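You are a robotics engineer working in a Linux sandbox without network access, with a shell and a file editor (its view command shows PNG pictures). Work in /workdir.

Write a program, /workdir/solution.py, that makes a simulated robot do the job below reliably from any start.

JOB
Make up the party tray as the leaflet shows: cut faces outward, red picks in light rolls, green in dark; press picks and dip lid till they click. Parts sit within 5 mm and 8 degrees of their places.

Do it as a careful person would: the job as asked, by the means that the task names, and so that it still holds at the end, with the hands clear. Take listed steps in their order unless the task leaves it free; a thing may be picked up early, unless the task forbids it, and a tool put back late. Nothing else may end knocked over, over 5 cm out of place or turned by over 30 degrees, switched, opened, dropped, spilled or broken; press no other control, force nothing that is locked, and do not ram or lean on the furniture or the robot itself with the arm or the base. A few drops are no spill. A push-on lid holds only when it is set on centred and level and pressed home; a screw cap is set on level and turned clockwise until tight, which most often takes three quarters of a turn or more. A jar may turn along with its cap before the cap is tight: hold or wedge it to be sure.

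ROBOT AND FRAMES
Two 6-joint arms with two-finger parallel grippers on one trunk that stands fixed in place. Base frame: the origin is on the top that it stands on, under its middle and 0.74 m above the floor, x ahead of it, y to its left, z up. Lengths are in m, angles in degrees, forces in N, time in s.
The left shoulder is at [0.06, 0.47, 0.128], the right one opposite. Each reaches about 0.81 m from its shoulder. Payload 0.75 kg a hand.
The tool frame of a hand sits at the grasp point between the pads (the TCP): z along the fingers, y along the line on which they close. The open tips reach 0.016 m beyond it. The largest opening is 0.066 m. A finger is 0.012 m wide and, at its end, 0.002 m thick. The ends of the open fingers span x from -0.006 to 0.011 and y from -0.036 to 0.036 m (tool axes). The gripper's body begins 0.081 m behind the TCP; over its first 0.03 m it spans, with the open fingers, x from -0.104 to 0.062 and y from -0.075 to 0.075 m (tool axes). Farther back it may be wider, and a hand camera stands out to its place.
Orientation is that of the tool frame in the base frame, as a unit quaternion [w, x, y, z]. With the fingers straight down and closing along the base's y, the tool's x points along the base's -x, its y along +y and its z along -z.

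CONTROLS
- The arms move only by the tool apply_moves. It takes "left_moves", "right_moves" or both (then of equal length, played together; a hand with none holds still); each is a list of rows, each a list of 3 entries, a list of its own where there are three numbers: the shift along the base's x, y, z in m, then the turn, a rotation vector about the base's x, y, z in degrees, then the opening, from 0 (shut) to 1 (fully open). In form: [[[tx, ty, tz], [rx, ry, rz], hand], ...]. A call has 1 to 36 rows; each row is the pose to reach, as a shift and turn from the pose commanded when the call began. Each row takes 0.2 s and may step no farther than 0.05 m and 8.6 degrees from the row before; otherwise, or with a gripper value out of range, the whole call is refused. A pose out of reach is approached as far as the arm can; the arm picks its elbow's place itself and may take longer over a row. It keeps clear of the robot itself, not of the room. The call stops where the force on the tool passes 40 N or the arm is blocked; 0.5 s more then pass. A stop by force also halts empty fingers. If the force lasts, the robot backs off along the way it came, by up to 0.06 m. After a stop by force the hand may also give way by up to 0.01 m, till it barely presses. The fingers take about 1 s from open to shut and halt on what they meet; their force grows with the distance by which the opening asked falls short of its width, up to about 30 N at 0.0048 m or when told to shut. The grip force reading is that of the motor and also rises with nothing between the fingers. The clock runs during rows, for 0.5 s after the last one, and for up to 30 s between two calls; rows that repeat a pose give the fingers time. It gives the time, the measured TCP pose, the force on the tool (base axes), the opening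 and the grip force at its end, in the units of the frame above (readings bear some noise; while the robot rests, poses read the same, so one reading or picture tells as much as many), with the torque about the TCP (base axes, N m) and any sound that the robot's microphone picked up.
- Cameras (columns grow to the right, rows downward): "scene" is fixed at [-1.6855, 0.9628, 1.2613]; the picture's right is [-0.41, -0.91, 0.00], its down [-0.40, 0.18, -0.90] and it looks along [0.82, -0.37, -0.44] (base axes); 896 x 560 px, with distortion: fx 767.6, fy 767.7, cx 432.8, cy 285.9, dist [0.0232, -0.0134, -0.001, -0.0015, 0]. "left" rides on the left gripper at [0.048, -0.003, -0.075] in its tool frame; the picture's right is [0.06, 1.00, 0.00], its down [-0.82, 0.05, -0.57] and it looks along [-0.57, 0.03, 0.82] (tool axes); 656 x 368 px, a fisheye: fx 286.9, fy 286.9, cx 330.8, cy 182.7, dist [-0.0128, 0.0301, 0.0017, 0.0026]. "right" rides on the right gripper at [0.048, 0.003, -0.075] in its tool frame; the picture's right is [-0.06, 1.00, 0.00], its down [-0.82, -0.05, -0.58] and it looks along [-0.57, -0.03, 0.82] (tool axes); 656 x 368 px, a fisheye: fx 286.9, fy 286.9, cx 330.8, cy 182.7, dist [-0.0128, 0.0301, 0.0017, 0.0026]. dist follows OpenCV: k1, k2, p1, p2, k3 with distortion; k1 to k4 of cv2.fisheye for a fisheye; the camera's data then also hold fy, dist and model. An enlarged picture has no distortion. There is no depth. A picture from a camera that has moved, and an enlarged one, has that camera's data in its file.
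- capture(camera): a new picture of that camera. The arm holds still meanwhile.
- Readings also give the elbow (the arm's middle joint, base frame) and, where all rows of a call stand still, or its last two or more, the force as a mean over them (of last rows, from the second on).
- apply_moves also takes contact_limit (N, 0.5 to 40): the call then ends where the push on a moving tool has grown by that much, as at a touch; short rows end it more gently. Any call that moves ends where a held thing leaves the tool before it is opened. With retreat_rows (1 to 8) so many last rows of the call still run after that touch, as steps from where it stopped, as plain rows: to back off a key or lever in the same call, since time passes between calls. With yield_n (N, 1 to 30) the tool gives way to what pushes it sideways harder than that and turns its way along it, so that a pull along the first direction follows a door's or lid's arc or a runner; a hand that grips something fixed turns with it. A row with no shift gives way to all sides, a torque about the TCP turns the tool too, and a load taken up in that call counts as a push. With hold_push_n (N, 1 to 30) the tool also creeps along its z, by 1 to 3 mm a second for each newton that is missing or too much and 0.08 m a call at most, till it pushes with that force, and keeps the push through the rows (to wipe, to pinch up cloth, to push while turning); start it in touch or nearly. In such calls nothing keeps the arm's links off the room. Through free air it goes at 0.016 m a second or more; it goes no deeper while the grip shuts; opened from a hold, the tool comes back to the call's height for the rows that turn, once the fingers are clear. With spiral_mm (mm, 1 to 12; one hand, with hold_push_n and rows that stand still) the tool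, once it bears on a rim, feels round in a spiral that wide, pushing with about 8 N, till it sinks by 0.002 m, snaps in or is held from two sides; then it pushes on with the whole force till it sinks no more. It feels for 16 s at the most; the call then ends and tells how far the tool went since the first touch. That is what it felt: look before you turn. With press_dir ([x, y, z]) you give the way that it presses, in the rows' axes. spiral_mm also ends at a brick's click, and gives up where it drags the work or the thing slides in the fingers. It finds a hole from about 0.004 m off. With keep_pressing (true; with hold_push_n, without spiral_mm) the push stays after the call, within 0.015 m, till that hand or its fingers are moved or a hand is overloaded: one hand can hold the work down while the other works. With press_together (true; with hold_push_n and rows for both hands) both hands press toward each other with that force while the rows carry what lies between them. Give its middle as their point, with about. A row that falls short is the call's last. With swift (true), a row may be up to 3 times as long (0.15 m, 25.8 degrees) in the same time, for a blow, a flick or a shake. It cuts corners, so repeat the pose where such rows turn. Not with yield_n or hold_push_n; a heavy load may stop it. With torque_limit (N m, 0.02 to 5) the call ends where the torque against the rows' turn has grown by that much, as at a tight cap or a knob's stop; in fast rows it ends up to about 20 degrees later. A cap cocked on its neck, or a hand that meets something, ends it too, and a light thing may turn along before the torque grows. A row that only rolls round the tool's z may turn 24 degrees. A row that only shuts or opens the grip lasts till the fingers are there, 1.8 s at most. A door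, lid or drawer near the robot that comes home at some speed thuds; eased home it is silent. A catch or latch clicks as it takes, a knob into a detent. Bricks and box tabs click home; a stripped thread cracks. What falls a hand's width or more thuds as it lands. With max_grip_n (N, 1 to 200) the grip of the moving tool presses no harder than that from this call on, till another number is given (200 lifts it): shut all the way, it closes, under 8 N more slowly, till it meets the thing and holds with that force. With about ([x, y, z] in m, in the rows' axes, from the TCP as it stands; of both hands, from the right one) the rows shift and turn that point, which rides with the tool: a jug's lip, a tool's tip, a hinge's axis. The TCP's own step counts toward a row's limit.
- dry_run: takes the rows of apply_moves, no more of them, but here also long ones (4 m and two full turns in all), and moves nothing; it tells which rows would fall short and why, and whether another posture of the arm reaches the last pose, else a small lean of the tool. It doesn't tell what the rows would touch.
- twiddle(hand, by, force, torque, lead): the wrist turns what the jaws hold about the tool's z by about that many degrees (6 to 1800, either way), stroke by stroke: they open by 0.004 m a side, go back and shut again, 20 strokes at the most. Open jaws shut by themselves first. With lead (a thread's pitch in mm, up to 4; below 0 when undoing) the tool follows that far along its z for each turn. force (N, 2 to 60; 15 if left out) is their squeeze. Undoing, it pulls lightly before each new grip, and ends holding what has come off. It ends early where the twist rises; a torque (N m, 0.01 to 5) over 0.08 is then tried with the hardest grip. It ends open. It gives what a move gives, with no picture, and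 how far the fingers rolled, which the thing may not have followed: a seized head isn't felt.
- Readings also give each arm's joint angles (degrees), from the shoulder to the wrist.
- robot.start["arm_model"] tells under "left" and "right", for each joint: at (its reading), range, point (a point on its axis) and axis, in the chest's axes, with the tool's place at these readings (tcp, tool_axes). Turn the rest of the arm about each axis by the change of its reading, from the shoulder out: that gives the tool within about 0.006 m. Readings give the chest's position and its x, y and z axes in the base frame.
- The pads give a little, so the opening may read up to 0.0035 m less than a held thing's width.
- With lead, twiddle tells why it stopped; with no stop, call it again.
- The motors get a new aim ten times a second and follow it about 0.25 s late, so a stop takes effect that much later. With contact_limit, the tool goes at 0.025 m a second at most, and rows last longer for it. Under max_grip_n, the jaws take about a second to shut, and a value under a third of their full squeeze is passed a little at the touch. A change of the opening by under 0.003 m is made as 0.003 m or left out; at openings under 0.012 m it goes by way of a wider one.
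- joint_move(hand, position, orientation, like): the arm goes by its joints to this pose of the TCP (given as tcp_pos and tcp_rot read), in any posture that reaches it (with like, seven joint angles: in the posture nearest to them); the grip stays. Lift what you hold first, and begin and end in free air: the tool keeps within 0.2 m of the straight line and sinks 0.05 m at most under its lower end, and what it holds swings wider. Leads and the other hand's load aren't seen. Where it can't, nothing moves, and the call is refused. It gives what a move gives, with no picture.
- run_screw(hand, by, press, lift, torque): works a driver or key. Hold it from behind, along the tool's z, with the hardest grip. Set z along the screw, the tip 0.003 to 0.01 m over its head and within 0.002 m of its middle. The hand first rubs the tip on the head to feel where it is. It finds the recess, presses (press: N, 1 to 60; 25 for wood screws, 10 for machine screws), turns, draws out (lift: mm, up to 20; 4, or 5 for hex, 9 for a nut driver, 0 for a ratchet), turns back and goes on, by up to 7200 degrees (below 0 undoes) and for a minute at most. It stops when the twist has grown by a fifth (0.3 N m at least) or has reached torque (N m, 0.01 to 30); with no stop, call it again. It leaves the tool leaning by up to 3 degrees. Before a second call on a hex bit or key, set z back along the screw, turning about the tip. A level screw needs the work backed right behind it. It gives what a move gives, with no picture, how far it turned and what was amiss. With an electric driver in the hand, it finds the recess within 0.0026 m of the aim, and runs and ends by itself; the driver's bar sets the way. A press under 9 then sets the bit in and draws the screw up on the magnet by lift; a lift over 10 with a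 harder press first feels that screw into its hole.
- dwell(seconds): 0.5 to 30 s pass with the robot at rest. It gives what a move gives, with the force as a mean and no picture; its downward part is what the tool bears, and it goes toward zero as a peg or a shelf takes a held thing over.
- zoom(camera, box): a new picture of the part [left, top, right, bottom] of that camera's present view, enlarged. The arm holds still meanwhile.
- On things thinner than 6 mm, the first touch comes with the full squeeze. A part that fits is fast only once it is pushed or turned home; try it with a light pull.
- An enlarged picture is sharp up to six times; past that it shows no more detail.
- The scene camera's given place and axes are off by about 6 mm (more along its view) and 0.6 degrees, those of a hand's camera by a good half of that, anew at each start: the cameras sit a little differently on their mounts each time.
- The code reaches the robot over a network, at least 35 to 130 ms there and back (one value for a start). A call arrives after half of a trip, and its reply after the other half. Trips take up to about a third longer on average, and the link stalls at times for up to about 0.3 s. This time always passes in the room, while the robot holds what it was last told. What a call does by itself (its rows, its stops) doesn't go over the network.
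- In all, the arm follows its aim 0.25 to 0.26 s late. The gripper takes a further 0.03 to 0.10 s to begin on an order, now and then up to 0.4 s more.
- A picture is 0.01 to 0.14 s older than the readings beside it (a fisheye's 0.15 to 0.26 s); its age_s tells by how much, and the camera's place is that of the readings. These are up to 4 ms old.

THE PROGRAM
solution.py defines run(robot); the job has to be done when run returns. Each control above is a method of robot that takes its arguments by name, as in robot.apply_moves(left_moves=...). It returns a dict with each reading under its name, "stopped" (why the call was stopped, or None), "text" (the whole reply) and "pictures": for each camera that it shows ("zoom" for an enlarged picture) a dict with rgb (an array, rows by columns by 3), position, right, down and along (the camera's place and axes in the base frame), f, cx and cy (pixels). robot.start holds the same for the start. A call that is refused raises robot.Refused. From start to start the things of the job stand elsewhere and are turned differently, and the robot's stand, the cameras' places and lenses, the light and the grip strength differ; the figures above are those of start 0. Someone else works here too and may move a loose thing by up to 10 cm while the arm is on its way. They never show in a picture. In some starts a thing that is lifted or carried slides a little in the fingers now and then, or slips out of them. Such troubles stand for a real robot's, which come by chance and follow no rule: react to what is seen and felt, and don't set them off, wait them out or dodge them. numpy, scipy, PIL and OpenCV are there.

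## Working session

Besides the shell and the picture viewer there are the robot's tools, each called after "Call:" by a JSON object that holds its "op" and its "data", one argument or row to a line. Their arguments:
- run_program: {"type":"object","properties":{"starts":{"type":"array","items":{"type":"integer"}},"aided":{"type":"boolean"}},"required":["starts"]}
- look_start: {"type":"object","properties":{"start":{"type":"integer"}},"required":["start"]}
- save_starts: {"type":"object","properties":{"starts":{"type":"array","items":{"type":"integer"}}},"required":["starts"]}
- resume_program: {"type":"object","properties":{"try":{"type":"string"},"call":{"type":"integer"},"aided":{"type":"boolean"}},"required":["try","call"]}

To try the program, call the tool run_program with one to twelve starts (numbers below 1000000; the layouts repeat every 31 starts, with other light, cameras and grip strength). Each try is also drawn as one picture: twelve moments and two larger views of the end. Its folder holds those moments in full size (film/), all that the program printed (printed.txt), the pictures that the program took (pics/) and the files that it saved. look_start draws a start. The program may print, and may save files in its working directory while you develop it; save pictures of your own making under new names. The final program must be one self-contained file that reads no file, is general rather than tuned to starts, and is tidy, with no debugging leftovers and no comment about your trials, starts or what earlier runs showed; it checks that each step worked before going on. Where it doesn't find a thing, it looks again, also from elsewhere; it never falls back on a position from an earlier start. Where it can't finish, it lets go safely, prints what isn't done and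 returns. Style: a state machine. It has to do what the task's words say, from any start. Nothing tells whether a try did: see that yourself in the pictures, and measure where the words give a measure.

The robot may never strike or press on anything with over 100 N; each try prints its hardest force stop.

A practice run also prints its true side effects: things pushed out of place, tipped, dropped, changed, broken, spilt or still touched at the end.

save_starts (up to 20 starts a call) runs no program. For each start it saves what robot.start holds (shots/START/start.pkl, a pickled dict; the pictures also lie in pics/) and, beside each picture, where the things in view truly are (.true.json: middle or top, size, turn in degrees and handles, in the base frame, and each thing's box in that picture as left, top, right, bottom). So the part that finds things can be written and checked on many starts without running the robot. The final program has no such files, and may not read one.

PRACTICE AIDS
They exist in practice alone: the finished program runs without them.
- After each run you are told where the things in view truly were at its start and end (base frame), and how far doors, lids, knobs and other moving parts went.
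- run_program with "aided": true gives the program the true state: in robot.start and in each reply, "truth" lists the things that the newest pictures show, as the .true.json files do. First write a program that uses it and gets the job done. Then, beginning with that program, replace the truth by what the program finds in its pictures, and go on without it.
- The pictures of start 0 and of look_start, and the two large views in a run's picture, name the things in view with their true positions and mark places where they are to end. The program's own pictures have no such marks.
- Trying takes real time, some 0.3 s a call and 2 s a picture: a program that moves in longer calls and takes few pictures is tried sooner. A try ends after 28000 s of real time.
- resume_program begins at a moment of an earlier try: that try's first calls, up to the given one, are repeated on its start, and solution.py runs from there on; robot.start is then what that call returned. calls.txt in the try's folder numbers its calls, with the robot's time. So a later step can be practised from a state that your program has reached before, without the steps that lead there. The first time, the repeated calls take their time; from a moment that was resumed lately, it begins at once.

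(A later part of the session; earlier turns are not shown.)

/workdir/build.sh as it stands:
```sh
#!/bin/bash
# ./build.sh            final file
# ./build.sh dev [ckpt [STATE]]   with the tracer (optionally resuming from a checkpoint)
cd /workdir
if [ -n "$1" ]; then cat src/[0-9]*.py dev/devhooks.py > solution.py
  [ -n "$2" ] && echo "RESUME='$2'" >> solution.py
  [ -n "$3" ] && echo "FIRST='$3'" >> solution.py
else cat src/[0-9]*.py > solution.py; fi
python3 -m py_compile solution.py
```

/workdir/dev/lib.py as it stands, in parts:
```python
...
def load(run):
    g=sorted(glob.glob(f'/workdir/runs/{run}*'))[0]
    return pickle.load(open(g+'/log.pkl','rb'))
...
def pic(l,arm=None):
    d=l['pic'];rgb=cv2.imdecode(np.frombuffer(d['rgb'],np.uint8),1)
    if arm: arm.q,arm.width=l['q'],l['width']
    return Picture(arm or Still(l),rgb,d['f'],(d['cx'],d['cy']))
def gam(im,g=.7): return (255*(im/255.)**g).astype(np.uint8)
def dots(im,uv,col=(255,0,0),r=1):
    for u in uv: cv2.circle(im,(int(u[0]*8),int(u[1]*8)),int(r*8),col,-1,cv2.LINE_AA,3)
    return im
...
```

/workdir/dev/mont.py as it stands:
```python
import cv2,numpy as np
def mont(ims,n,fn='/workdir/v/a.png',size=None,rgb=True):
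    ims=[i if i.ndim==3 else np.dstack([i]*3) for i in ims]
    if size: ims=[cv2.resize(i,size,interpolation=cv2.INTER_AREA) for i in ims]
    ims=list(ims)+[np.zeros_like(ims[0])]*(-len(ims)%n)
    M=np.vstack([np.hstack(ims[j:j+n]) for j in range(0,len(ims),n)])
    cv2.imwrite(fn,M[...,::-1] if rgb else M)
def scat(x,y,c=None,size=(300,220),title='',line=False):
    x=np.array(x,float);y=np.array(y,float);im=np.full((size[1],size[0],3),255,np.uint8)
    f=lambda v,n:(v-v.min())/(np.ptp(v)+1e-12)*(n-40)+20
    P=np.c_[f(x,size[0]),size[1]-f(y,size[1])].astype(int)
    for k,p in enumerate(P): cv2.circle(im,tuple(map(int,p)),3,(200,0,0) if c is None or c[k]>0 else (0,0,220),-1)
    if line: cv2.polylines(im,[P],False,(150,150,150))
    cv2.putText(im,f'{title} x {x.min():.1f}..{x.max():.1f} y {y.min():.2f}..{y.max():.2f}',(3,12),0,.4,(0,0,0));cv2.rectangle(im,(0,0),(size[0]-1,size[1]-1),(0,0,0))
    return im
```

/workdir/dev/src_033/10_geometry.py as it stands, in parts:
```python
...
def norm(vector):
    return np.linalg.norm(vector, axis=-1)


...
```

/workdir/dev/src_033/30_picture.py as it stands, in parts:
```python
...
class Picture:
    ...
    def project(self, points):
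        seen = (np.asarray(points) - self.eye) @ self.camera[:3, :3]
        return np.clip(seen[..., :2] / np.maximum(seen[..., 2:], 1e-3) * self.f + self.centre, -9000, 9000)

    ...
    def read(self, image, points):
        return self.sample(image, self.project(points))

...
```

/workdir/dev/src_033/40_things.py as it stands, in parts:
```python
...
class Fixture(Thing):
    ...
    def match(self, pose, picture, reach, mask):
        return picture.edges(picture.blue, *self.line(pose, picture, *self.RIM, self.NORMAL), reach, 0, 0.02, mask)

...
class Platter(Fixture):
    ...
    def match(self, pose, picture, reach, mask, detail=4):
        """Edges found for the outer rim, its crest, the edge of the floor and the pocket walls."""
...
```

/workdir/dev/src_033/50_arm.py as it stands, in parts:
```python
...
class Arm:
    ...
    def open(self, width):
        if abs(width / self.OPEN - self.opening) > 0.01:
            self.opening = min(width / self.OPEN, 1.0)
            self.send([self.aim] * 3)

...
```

Call:
{"op": "run_program", "data": {
  "starts": [57,12,23,47]
}}

```text
start 57: the program ran to its end; ended at 2064 s after 890 calls; force stops 0; side effects: pt pick5 is still touched; picture: runs/037_start57/film.png
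truly, at the start (base frame, m): party platter middle [0.39, -0.01, 0.008], turned -90.0 degrees; ham hoagie portion middle [0.24, 0.466, 0.035], turned 149.0 degrees; turkey hoagie portion middle [0.423, 0.391, 0.038], turned -31.0 degrees; ham hoagie portion middle [0.545, 0.354, 0.034], turned -128.0 degrees; turkey hoagie portion middle [0.35, 0.226, 0.038], turned -26.0 degrees; ham hoagie portion middle [0.381, 0.477, 0.033], turned -1.0 degrees; turkey hoagie portion middle [0.335, 0.362, 0.038], turned -113.0 degrees; honey mustard dip middle [0.279, -0.218, 0.03], turned -111.0 degrees; bead pick middle [0.439, -0.21, 0.046], turned -87.0 degrees; bead pick middle [0.44, -0.252, 0.046], turned -87.0 degrees; bead pick middle [0.444, -0.336, 0.046], turned -87.0 degrees; bead pick middle [0.442, -0.294, 0.046], turned -87.0 degrees; bead pick middle [0.446, -0.378, 0.046], turned -87.0 degrees; bead pick middle [0.448, -0.42, 0.046], turned -87.0 degrees; dip lid middle [0.237, -0.392, 0.015], turned 24.0 degrees; cutting board middle [0.363, 0.315, 0.005], turned -88.0 degrees
truly, at the end (base frame, m): party platter middle [0.39, -0.01, 0.008], turned -90.0 degrees; ham hoagie portion middle [0.3, -0.013, 0.032], turned -90.0 degrees; turkey hoagie portion middle [0.48, -0.011, 0.032], turned -90.0 degrees; ham hoagie portion middle [0.434, 0.064, 0.032], turned 150.0 degrees; turkey hoagie portion middle [0.347, 0.065, 0.032], turned 31.0 degrees; ham hoagie portion middle [0.434, -0.086, 0.032], turned -150.0 degrees; turkey hoagie portion middle [0.347, -0.087, 0.032], turned 150.0 degrees; honey mustard dip middle [0.391, -0.009, 0.024], turned -180.0 degrees; bead pick middle [0.434, -0.086, 0.066], turned 163.0 degrees; bead pick middle [0.347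, 0.065, 0.066], turned -17.0 degrees; bead pick middle [0.434, 0.064, 0.066], turned -89.0 degrees; bead pick middle [0.347, -0.087, 0.066], turned -9.0 degrees; bead pick middle [0.3, -0.013, 0.066], turned -99.0 degrees; bead pick middle [0.267, -0.517, 0.279], turned 29.0 degrees; dip lid middle [0.391, -0.009, 0.042], turned -146.0 degrees; cutting board middle [0.328, -0.319, 0.016], turned -87.0 degrees
Not done: 1 x green pick (the green pick is not seen where it should be).

start 12: the program ran to its end; ended at 1904 s after 841 calls; force stops 0; side effects: none; picture: runs/037_start12/film.png
truly, at the start (base frame, m): party platter middle [0.39, -0.01, 0.008], turned -90.0 degrees; ham hoagie portion middle [0.255, 0.418, 0.038], turned -151.0 degrees; turkey hoagie portion middle [0.521, 0.397, 0.035], turned 38.0 degrees; ham hoagie portion middle [0.34, 0.466, 0.035], turned -17.0 degrees; turkey hoagie portion middle [0.21, 0.322, 0.038], turned -154.0 degrees; ham hoagie portion middle [0.427, 0.356, 0.038], turned -149.0 degrees; turkey hoagie portion middle [0.391, 0.253, 0.038], turned -79.0 degrees; honey mustard dip middle [0.37, -0.271, 0.03], turned 139.0 degrees; bead pick middle [0.435, -0.219, 0.046], turned -85.0 degrees; bead pick middle [0.439, -0.261, 0.046], turned -85.0 degrees; bead pick middle [0.447, -0.345, 0.046], turned -85.0 degrees; bead pick middle [0.443, -0.303, 0.046], turned -85.0 degrees; bead pick middle [0.451, -0.387, 0.046], turned -85.0 degrees; bead pick middle [0.455, -0.428, 0.046], turned -85.0 degrees; dip lid middle [0.516, -0.381, 0.011], turned -48.0 degrees; cutting board middle [0.33, -0.334, 0.016], turned -85.0 degrees
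truly, at the end (base frame, m): party platter middle [0.39, -0.01, 0.008], turned -90.0 degrees; ham hoagie portion middle [0.436, 0.064, 0.032], turned 150.0 degrees; turkey hoagie portion middle [0.348, -0.087, 0.032], turned -30.0 degrees; ham hoagie portion middle [0.434, -0.084, 0.032], turned -150.0 degrees; turkey hoagie portion middle [0.348, 0.066, 0.032], turned -150.0 degrees; ham hoagie portion middle [0.302, -0.011, 0.032], turned 90.0 degrees; turkey hoagie portion middle [0.479, -0.011, 0.032], turned -90.0 degrees; honey mustard dip middle [0.391, -0.01, 0.024], turned 149.0 degrees; bead pick middle [0.302, -0.011, 0.066], turned -125.0 degrees; bead pick middle [0.348, 0.066, 0.066], turned -4.0 degrees; bead pick middle [0.434, -0.084, 0.066], turned 103.0 degrees; bead pick middle [0.348, -0.087, 0.066], turned 49.0 degrees; bead pick middle [0.436, 0.064, 0.066], turned -135.0 degrees; bead pick middle [0.51, -0.08, 0.005], turned 136.0 degrees; dip lid middle [0.391, -0.01, 0.042], turned 48.0 degrees; cutting board middle [0.33, -0.334, 0.016], turned -85.0 degrees
Not done: 1 x green pick (no green pick is found that can be gripped and put in its place).

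start 23: the program ran to its end; ended at 2034 s after 865 calls; force stops 0; side effects: none; picture: runs/037_start23/film.png
truly, at the start (base frame, m): party platter middle [0.386, -0.057, 0.008], turned -92.0 degrees; ham hoagie portion middle [0.553, 0.275, 0.034], turned -60.0 degrees; turkey hoagie portion middle [0.181, 0.358, 0.033], turned -79.0 degrees; ham hoagie portion middle [0.492, 0.427, 0.034], turned 120.0 degrees; turkey hoagie portion middle [0.175, -0.131, 0.028], turned -143.0 degrees; ham hoagie portion middle [0.382, 0.334, 0.038], turned 102.0 degrees; turkey hoagie portion middle [0.252, 0.217, 0.038], turned 58.0 degrees; honey mustard dip middle [0.496, -0.34, 0.025], turned -95.0 degrees; bead pick middle [0.419, -0.269, 0.046], turned -79.0 degrees; bead pick middle [0.427, -0.311, 0.046], turned -79.0 degrees; bead pick middle [0.443, -0.393, 0.046], turned -79.0 degrees; bead pick middle [0.435, -0.352, 0.046], turned -79.0 degrees; bead pick middle [0.451, -0.434, 0.046], turned -79.0 degrees; bead pick middle [0.459, -0.476, 0.046], turned -79.0 degrees; dip lid middle [0.125, -0.301, 0.011], turned 6.0 degrees; cutting board middle [0.372, 0.257, 0.005], turned -88.0 degrees
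truly, at the end (base frame, m): party platter middle [0.386, -0.057, 0.008], turned -92.0 degrees; ham hoagie portion middle [0.428, -0.132, 0.032], turned -152.0 degrees; turkey hoagie portion middle [0.473, -0.06, 0.032], turned -92.0 degrees; ham hoagie portion middle [0.433, 0.016, 0.032], turned 148.0 degrees; turkey hoagie portion middle [0.34, -0.13, 0.032], turned 148.0 degrees; ham hoagie portion middle [0.297, -0.052, 0.032], turned 88.0 degrees; turkey hoagie portion middle [0.346, 0.021, 0.032], turned 28.0 degrees; honey mustard dip middle [0.387, -0.056, 0.024], turned 142.0 degrees; bead pick middle [0.433, 0.016, 0.066], turned -101.0 degrees; bead pick middle [0.346, 0.021, 0.066], turned -54.0 degrees; bead pick middle [0.297, -0.052, 0.066], turned 119.0 degrees; bead pick middle [0.399, -0.22, 0.007], turned 120.0 degrees; bead pick middle [0.428, -0.132, 0.066], turned 97.0 degrees; bead pick middle [0.34, -0.13, 0.066], turned 107.0 degrees; dip lid middle [0.387, -0.056, 0.042], turned 115.0 degrees; cutting board middle [0.327, -0.391, 0.016], turned -79.0 degrees
Not done: 1 x green pick (no green pick is found that can be gripped and put in its place).

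start 47: the program ran to its end; ended at 576 s after 215 calls; force stops 0; side effects: none; picture: runs/037_start47/film.png
truly, at the start (base frame, m): party platter middle [0.39, -0.06, 0.008], turned -90.0 degrees; ham hoagie portion middle [0.329, 0.447, 0.033], turned -68.0 degrees; turkey hoagie portion middle [0.475, 0.252, 0.038], turned 148.0 degrees; ham hoagie portion middle [0.357, 0.19, 0.038], turned 8.0 degrees; turkey hoagie portion middle [0.191, 0.143, 0.033], turned -83.0 degrees; ham hoagie portion middle [0.194, 0.258, 0.034], turned 86.0 degrees; turkey hoagie portion middle [0.439, 0.164, 0.038], turned 20.0 degrees; honey mustard dip middle [0.546, -0.378, 0.025], turned 124.0 degrees; bead pick middle [0.489, -0.319, 0.046], turned -96.0 degrees; bead pick middle [0.485, -0.361, 0.046], turned -96.0 degrees; bead pick middle [0.476, -0.444, 0.046], turned -96.0 degrees; bead pick middle [0.481, -0.402, 0.046], turned -96.0 degrees; bead pick middle [0.472, -0.486, 0.046], turned -96.0 degrees; bead pick middle [0.467, -0.528, 0.046], turned -96.0 degrees; dip lid middle [0.178, -0.193, 0.005], turned 172.0 degrees; cutting board middle [0.372, 0.281, 0.005], turned -88.0 degrees
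truly, at the end (base frame, m): party platter middle [0.39, -0.06, 0.008], turned -90.0 degrees; ham hoagie portion middle [0.329, 0.447, 0.033], turned -68.0 degrees; turkey hoagie portion middle [0.475, 0.252, 0.038], turned 148.0 degrees; ham hoagie portion middle [0.357, 0.19, 0.038], turned 8.0 degrees; turkey hoagie portion middle [0.191, 0.143, 0.033], turned -83.0 degrees; ham hoagie portion middle [0.194, 0.258, 0.034], turned 86.0 degrees; turkey hoagie portion middle [0.439, 0.164, 0.038], turned 20.0 degrees; honey mustard dip middle [0.591, -0.381, 0.023], turned 94.0 degrees; bead pick middle [0.489, -0.319, 0.046], turned -96.0 degrees; bead pick middle [0.485, -0.361, 0.046], turned -96.0 degrees; bead pick middle [0.476, -0.444, 0.046], turned -96.0 degrees; bead pick middle [0.48, -0.402, 0.046], turned -96.0 degrees; bead pick middle [0.472, -0.486, 0.046], turned -96.0 degrees; bead pick middle [0.467, -0.528, 0.046], turned -96.0 degrees; dip lid middle [0.178, -0.193, 0.005], turned 172.0 degrees; cutting board middle [0.364, -0.41, 0.016], turned -96.0 degrees
Not done: 1 x dip cup, 1 x dip lid, 3 x light roll, 3 x dark roll, 3 x red pick, 3 x green pick (no dip cup is found that can be gripped and put in its place).
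```

```bash
cd /workdir && ./build.sh; for s in 57 12 23 47; do echo "--- $s"; grep "XXXXX\|SETBACK\|missing \['\|lost\|=====.*green\|=====.*cup" runs/037_start$s/out.txt | cut -c1-170 | tail -32; done
```

```text
--- 57
===== #36 dip cup right at [0.28, -0.219, 0.032] tilt 2 grip 0 lean 0 cost 0.0 place 0
XXXXX DROP dip cup [0.279, -0.221, 0.032]
!!!!! SETBACK #45 dropped on purpose
===== #81 dip cup right at [0.279, -0.222, 0.031] tilt 2 grip 0 lean 0 cost 0.0 place 0
XXXXX DROP light roll [0.387, 0.469, 0.029]
!!!!! SETBACK #186 dropped on purpose
!!!!! SETBACK #227 the light roll is not seen where it should be
!!!!! SETBACK #267 the light roll is not seen where it should be
XXXXX DROP light roll [0.504, 0.209, 0.125]
!!!!! SETBACK #345 dropped on purpose
===== #577 green pick right at [0.447, -0.423, 0.073] tilt 0 grip 0 lean 0 cost 0.0 place 13
XXXXX DROP green pick [0.437, -0.258, 0.113]
!!!!! SETBACK #589 dropped on purpose
===== #624 green pick right at [0.443, -0.296, 0.073] tilt 0 grip 0 lean 0 cost 0.0 place 13
===== #653 green pick right at [0.441, -0.254, 0.073] tilt 0 grip 0 lean -15 cost 0.5 place 12
===== #682 green pick right at [0.395, -0.272, 0.018] tilt 0 grip 0 lean -20 cost 0.5 place 11
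!!!!! SETBACK #696 the green pick is not seen where it should be
!!!!! SETBACK #734 the green pick is not seen where it should be
!!!!! SETBACK #773 the green pick is not seen where it should be
!!!!! SETBACK #812 the green pick is not seen where it should be
!!!!! SETBACK #850 the green pick is not seen where it should be
!!!!! SETBACK #889 the green pick is not seen where it should be
--- 12
===== #36 dip cup right at [0.363, -0.27, 0.033] tilt 5 grip 0 lean 0 cost 0.0 place 0
XXXXX DROP dip cup [0.362, -0.272, 0.034]
!!!!! SETBACK #46 dropped on purpose
===== #82 dip cup right at [0.363, -0.268, 0.031] tilt 3 grip 0 lean 0 cost 0.0 place 0
XXXXX DROP light roll [0.251, 0.416, 0.034]
!!!!! SETBACK #190 dropped on purpose
!!!!! SETBACK #231 the light roll is not seen where it should be
XXXXX DROP light roll [0.485, 0.2, 0.139]
!!!!! SETBACK #305 dropped on purpose
===== #540 green pick right at [0.448, -0.429, 0.073] tilt 0 grip 0 lean 0 cost 0.0 place 13
XXXXX DROP green pick [0.436, -0.255, 0.114]
!!!!! SETBACK #553 dropped on purpose
!!!!! SETBACK #588 the green pick is not found
   platter [385.9, -11.9, 0.5, 0.1, -0.2, -0.3] missing ['green pick']
   platter [386.0, -11.9, -0.3, -0.1, -0.2, -0.3] missing ['green pick']
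===== #621 green pick right at [0.437, -0.304, 0.073] tilt 0 grip 0 lean 0 cost 0.0 place 13
===== #647 green pick right at [0.433, -0.262, 0.073] tilt 0 grip 0 lean -15 cost 0.4 place 12
!!!!! SETBACK #674 no green pick is found that can be gripped and put in its place
!!!!! SETBACK #707 the green pick is not found
   platter [385.8, -11.4, 0.0, 0.2, -0.2, -0.4] missing ['green pick']
   platter [385.7, -11.5, 0.4, 0.0, -0.2, -0.3] missing ['green pick']
!!!!! SETBACK #740 no green pick is found that can be gripped and put in its place
   platter [386.0, -11.6, -0.1, -0.0, -0.2, -0.3] missing ['green pick']
!!!!! SETBACK #773 no green pick is found that can be gripped and put in its place
!!!!! SETBACK #806 no green pick is found that can be gripped and put in its place
   lost green pick [0.526, -0.061, 0.003]
   platter [385.9, -11.8, 0.1, -0.1, -0.2, -0.4] missing ['green pick']
!!!!! SETBACK #839 no green pick is found that can be gripped and put in its place
--- 23
===== #36 dip cup right at [0.5, -0.339, 0.026] tilt 24 grip 0 lean -10 cost 0.2 place 0
XXXXX DROP dip cup [0.493, -0.34, 0.03]
!!!!! SETBACK #47 dropped on purpose
===== #83 dip cup right at [0.509, -0.348, 0.021] tilt 4 grip 0 lean 0 cost 0.0 place 0
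!!!!! SETBACK #180 the light roll is not seen where it should be
XXXXX DROP light roll [0.504, 0.419, 0.033]
!!!!! SETBACK #225 dropped on purpose
XXXXX DROP light roll [0.299, -0.047, 0.112]
!!!!! SETBACK #328 dropped on purpose
===== #582 green pick right at [0.44, -0.349, 0.073] tilt 0 grip 0 lean 0 cost 0.0 place 13
XXXXX DROP green pick [0.405, -0.239, 0.108]
!!!!! SETBACK #597 dropped on purpose
===== #632 green pick right at [0.464, -0.473, 0.073] tilt 0 grip 0 lean 0 cost 0.0 place 13
===== #661 green pick right at [0.432, -0.308, 0.073] tilt 0 grip 0 lean -10 cost 0.1 place 12
===== #687 green pick right at [0.427, -0.205, 0.007] tilt 93 grip 2 lean -90 cost 17.8 place [0.201, -0.043, 0.001]
!!!!! SETBACK #697 the fingers meet something on their way round the green pick
!!!!! SETBACK #732 no green pick is found that can be gripped and put in its place
!!!!! SETBACK #765 no green pick is found that can be gripped and put in its place
!!!!! SETBACK #798 no green pick is found that can be gripped and put in its place
!!!!! SETBACK #831 no green pick is found that can be gripped and put in its place
!!!!! SETBACK #864 no green pick is found that can be gripped and put in its place
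--- 47
===== #36 dip cup right at [0.553, -0.37, 0.027] tilt 21 grip 0 lean -10 cost 0.1 place 0
XXXXX DROP dip cup [0.546, -0.37, 0.031]
!!!!! SETBACK #46 dropped on purpose
!!!!! SETBACK #82 no dip cup is found that can be gripped and put in its place
!!!!! SETBACK #115 no dip cup is found that can be gripped and put in its place
!!!!! SETBACK #148 no dip cup is found that can be gripped and put in its place
!!!!! SETBACK #181 no dip cup is found that can be gripped and put in its place
!!!!! SETBACK #214 no dip cup is found that can be gripped and put in its place
```

```bash
cd /workdir && cat > dev/slides.py <<'E'
import glob,re,ast,sys
for f in sorted(glob.glob('/workdir/runs/0[2-9][0-9]_*/out.txt')):
    run=f.split('/')[-2]
    if run[:3] in ('020','025','026','027','028','029','034','035','036'): continue
    L=open(f).read().split('\n');st='';name='';tot={};k=0;out=[]
    for l in L:
        m=re.match(r'===== #(\d+) (\w+ \w+)',l)
        if m: name=m.group(2);k+=1
        m=re.match(r'([A-Z_]+) #',l)
        if m: st=m.group(1)
        m=re.match(r'   fit (\w+ \w+) ([\d.]+)/\d+ (\[.*\])',l)
        if m and st in('CARRY','LINE_UP') and m.group(1)==name:
            v=ast.literal_eval(m.group(3));t=tot.setdefault((k,name),[0]*6)
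            for i in range(6): t[i]+=v[i]
    for (k,n),t in tot.items():
        if t[2]<-3 or (t[0]**2+t[1]**2)**.5>4 or (t[3]**2+t[4]**2)**.5>9: out.append(f"{k}:{n.split()[1]} z{t[2]:.0f} xy{(t[0]**2+t[1]**2)**.5:.0f} r{(t[3]**2+t[4]**2)**.5:.0f}")
    print(run,len(tot),'|',' ; '.join(out))
E
python3 dev/slides.py
```

```text
021_start3 7 | 
021_start4 12 | 2:lid z-3 xy1 r8
021_start5 15 | 2:lid z-5 xy2 r11
022_start1 15 | 15:pick z-4 xy2 r1
022_start3 14 | 12:pick z-4 xy1 r1
022_start4 14 | 
022_start8 15 | 11:pick z-4 xy2 r1
023_start31 14 | 
023_start33 0 | 
023_start37 0 | 
023_start38 0 | 
023_start43 0 | 
023_start47 15 | 
023_start50 0 | 
023_start53 14 | 
023_start54 16 | 
023_start58 14 | 
024_start33 15 | 
024_start37 14 | 
024_start38 4 | 
024_start43 14 | 
024_start50 8 | 
030_start40 15 | 3:roll z-4 xy1 r0 ; 9:roll z-4 xy0 r1
030_start41 16 | 5:roll z-6 xy0 r0 ; 8:roll z-8 xy1 r0
030_start42 15 | 5:roll z-10 xy1 r0
030_start44 15 | 
030_start45 16 | 3:roll z-4 xy2 r0 ; 13:roll z-6 xy0 r2 ; 14:roll z-6 xy2 r1 ; 18:pick z-3 xy1 r1
031_start46 15 | 
031_start48 14 | 
031_start49 16 | 
031_start51 16 | 
031_start52 15 | 
032_start55 10 | 3:lid z-4 xy0 r1
032_start56 5 | 3:lid z-3 xy0 r0
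032_start57 4 | 1:cup z-10 xy0 r0 ; 6:roll z-7 xy1 r1
032_start59 10 | 
033_start60 14 | 
033_start61 15 | 
033_start69 15 | 
033_start71 14 | 2:lid z-4 xy1 r0 ; 3:roll z-4 xy0 r2 ; 5:roll z-9 xy1 r1 ; 7:roll z-10 xy3 r3 ; 8:roll z-6 xy1 r2
033_start72 14 | 
037_start12 14 | 
037_start23 15 | 2:cup z-5 xy0 r0 ; 8:roll z-6 xy1 r1
037_start47 0 | 
037_start57 15 | 2:cup z-8 xy1 r1 ; 5:roll z10 xy6 r1 ; 12:roll z-5 xy1 r1 ; 13:pick z-3 xy2 r1 ; 19:pick z8 xy4 r31
```

```bash
cd /workdir && grep -n -B7 -A1 "SETBACK #227\|SETBACK #267" runs/037_start57/out.txt | cut -c1-150; grep -n -B7 -A8 "SETBACK #231" runs/037_start12/out.txt | cut -c1-150;  grep -n -B16 -A3 "SETBACK #697" runs/037_start23/out.txt | cut -c1-150; grep "===== #2[0-9][0-9]" runs/037_start57/out.txt runs/037_start12/out.txt; cat dev/show.py
```

```text
115-SURVEY #188 t452
116-   platter [392.7, -13.0, -0.2, -0.0, 0.0, -0.7] missing []
117-   place 0 dip cup [0.9, 0.3, -0.1, 0.0, -0.0] False
118-   place 1 dip lid [-0.3, -0.0, 0.5, 0.3, 0.0] True
119-   place 2 light roll [1.7, -0.8, 1.0, 0.6, 0.1] False
120-CARRY #222 t529
121-   fit light roll 0.13/7 [4.8, 3.5, 9.9, 1.0, 0.3, -0.1] FAILED
122:!!!!! SETBACK #227 the light roll is not seen where it should be
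123-RECOVER #227 t552
--
125-   platter [392.6, -13.2, -0.1, -0.0, 0.0, -0.6] missing []
126-   place 0 dip cup [0.9, 0.3, -0.1, 0.0, -0.0] False
127-   place 1 dip lid [-0.5, 0.4, -0.1, 0.1, -0.0] True
128-   place 2 light roll [2.0, -0.4, 0.6, 1.1, -0.2] False
129-===== #261 light roll left at [0.549, 0.35, 0.032] tilt 12 grip 0 lean -5 cost 0.1 place 4
130-APPROACH #261 t628
131-   fit light roll 0.13/13 [0.6, -0.8, 0.1, 0.5, -0.0, 1.5] FAILED
132:!!!!! SETBACK #267 the light roll is not seen where it should be
133-RECOVER #267 t660
116-SURVEY #193 t444
117-   platter [385.6, -11.4, 0.0, 0.3, -0.4, -0.4] missing []
118-   place 0 dip cup [0.9, -0.2, 0.1, 0.0, 0.0] False
119-   place 1 dip lid [1.1, 1.0, -1.0, 0.1, 0.0] True
120-   place 2 light roll [2.3, 0.4, 0.2, 0.5, 0.5] False
121-CARRY #226 t518
122-   fit light roll 0.00/0 [0.0, 0.0, 0.0, -0.0, -0.0, 0.0] 
123:!!!!! SETBACK #231 the light roll is not seen where it should be
124-RECOVER #231 t543
125-SURVEY #232 t545
126-   platter [385.8, -11.9, 0.1, -0.1, -0.1, -0.4] missing []
127-   place 0 dip cup [0.9, -0.2, 0.1, 0.0, 0.0] False
128-   place 1 dip lid [0.3, 0.1, -0.1, 0.3, -0.0] True
129-   place 2 light roll [1.6, 0.2, 0.5, 0.1, 0.4] False
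130-===== #265 light roll left at [0.294, 0.264, 0.036] tilt 1 grip 0 lean 0 cost 0.0 place 4
131-APPROACH #265 t619
473-   trim 0 [0.0, -0.2, 1.9, -0.1, 0.0, -0.2]
474-   land 1 [0.8, 0.7, -0.2, 0.3, -0.2, -0.0] [1.2, 1.8, 3.6] False
475-      >> 683 heard: snap
476-   press 2 [-0.4, -0.3, -1.3, -0.2, -0.0, 0.0] True
477-CHECK #685 t1562
478-   fit platter 0.84/91 [0.0, 0.0, -0.1, 0.1, -0.0, -0.1] 
479-   fit dark roll 0.92/80 [0.7, 0.6, 0.2, -0.0, 0.0, 0.3] 
480-   fit green pick 1.00/57 [-1.0, -0.6, 1.0, -0.1, -0.0, 0.0] 
481-   seated [-0.6, 0.1, -0.5, 0.2, -0.0] True True
482-===== #687 green pick right at [0.427, -0.205, 0.007] tilt 93 grip 2 lean -90 cost 17.8 place [0.201, -0.043, 0.001]
483-APPROACH #687 t1564
484-   fit green pick 0.88/59 [0.0, 1.1, -1.5, 0.4, -0.5, 0.9] 
485-   trim 0 [-0.8, 0.1, -1.3, 0.2, -0.2, 0.3]
486-   fit green pick 0.95/63 [-0.2, -0.5, 0.2, -0.3, 0.6, 0.5] 
487-   fit green pick 0.93/123 [0.1, -0.2, 0.2, -0.1, 0.2, 0.3] 
488-GRASP #695 t1597
489:!!!!! SETBACK #697 the fingers meet something on their way round the green pick
490-RECOVER #697 t1602
491-SURVEY #697 t1602
492-   platter [390.8, -55.7, -0.3, 0.1, -0.2, -2.0] missing []
runs/037_start57/out.txt:===== #261 light roll left at [0.549, 0.35, 0.032] tilt 12 grip 0 lean -5 cost 0.1 place 4
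runs/037_start12/out.txt:===== #265 light roll left at [0.294, 0.264, 0.036] tilt 1 grip 0 lean 0 cost 0.0 place 4
runs/037_start12/out.txt:===== #290 light roll left at [0.336, 0.464, 0.036] tilt 15 grip 2 lean -30 cost 2.3 place 3
import sys
exec(open('/workdir/dev/lib.py').read())
LOG,_=load(sys.argv[1]);pat=sys.argv[2] if len(sys.argv)>2 else ''
sel=[l for l in LOG if l['tag']!='survey' and pat in l['tag'] or pat=='survey'==l['tag']]
if len(sys.argv)>3: sel=eval('sel['+sys.argv[3]+']')
n=int(sys.argv[4]) if len(sys.argv)>4 else 4
ims=[]
for l in sel:
    im=gam(pic(l).rgb).copy()
    for k,col in(('marks',(255,0,255)),('marks2',(0,255,255))):
        if k in l: dots(im,l[k],col,1.2)
    cv2.putText(im,f"{l.get('call','')} {l['tag']}",(5,30),0,1,(255,255,0),2);ims.append(im)
s=min(656,1600//n);mont(ims,n,size=(s,s))
```

```bash
cd /workdir && python3 - <<'E'
exec(open('/workdir/dev/lib.py').read())
ims=[]
for run,calls in (('037_start23',(690,696)),('037_start57',(684,697))):
    LOG,_=load(run)
    for l in LOG:
        if calls[0]<=l['call']<=calls[1]:
            im=gam(pic(l).rgb).copy()
            for k,col in(('marks',(255,0,255)),('marks2',(0,255,255))): dots(im,l[k],col,1.2)
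            ims.append(im)
LOG,_=load('037_start12')
P=np.array([0.526,-0.061,0.006]);c=[]
for l in LOG:
    if 740<l['call']<=773:
        p=pic(l);u=p.project(P[None])
        if p.read(p.clear,P[None])[0]>0: c.append((norm(p.eye-P),p,u[0]))
for d,p,u in sorted(c,key=lambda x:x[0])[:3]:
    k=3;ims.append(cv2.warpAffine(gam(p.rgb),np.array([[k,0,328-k*u[0]],[0,k,328-k*u[1]]]),(656,656),flags=cv2.INTER_CUBIC))
mont(ims,4,size=(380,380))
E
```

```text
(no output)
```

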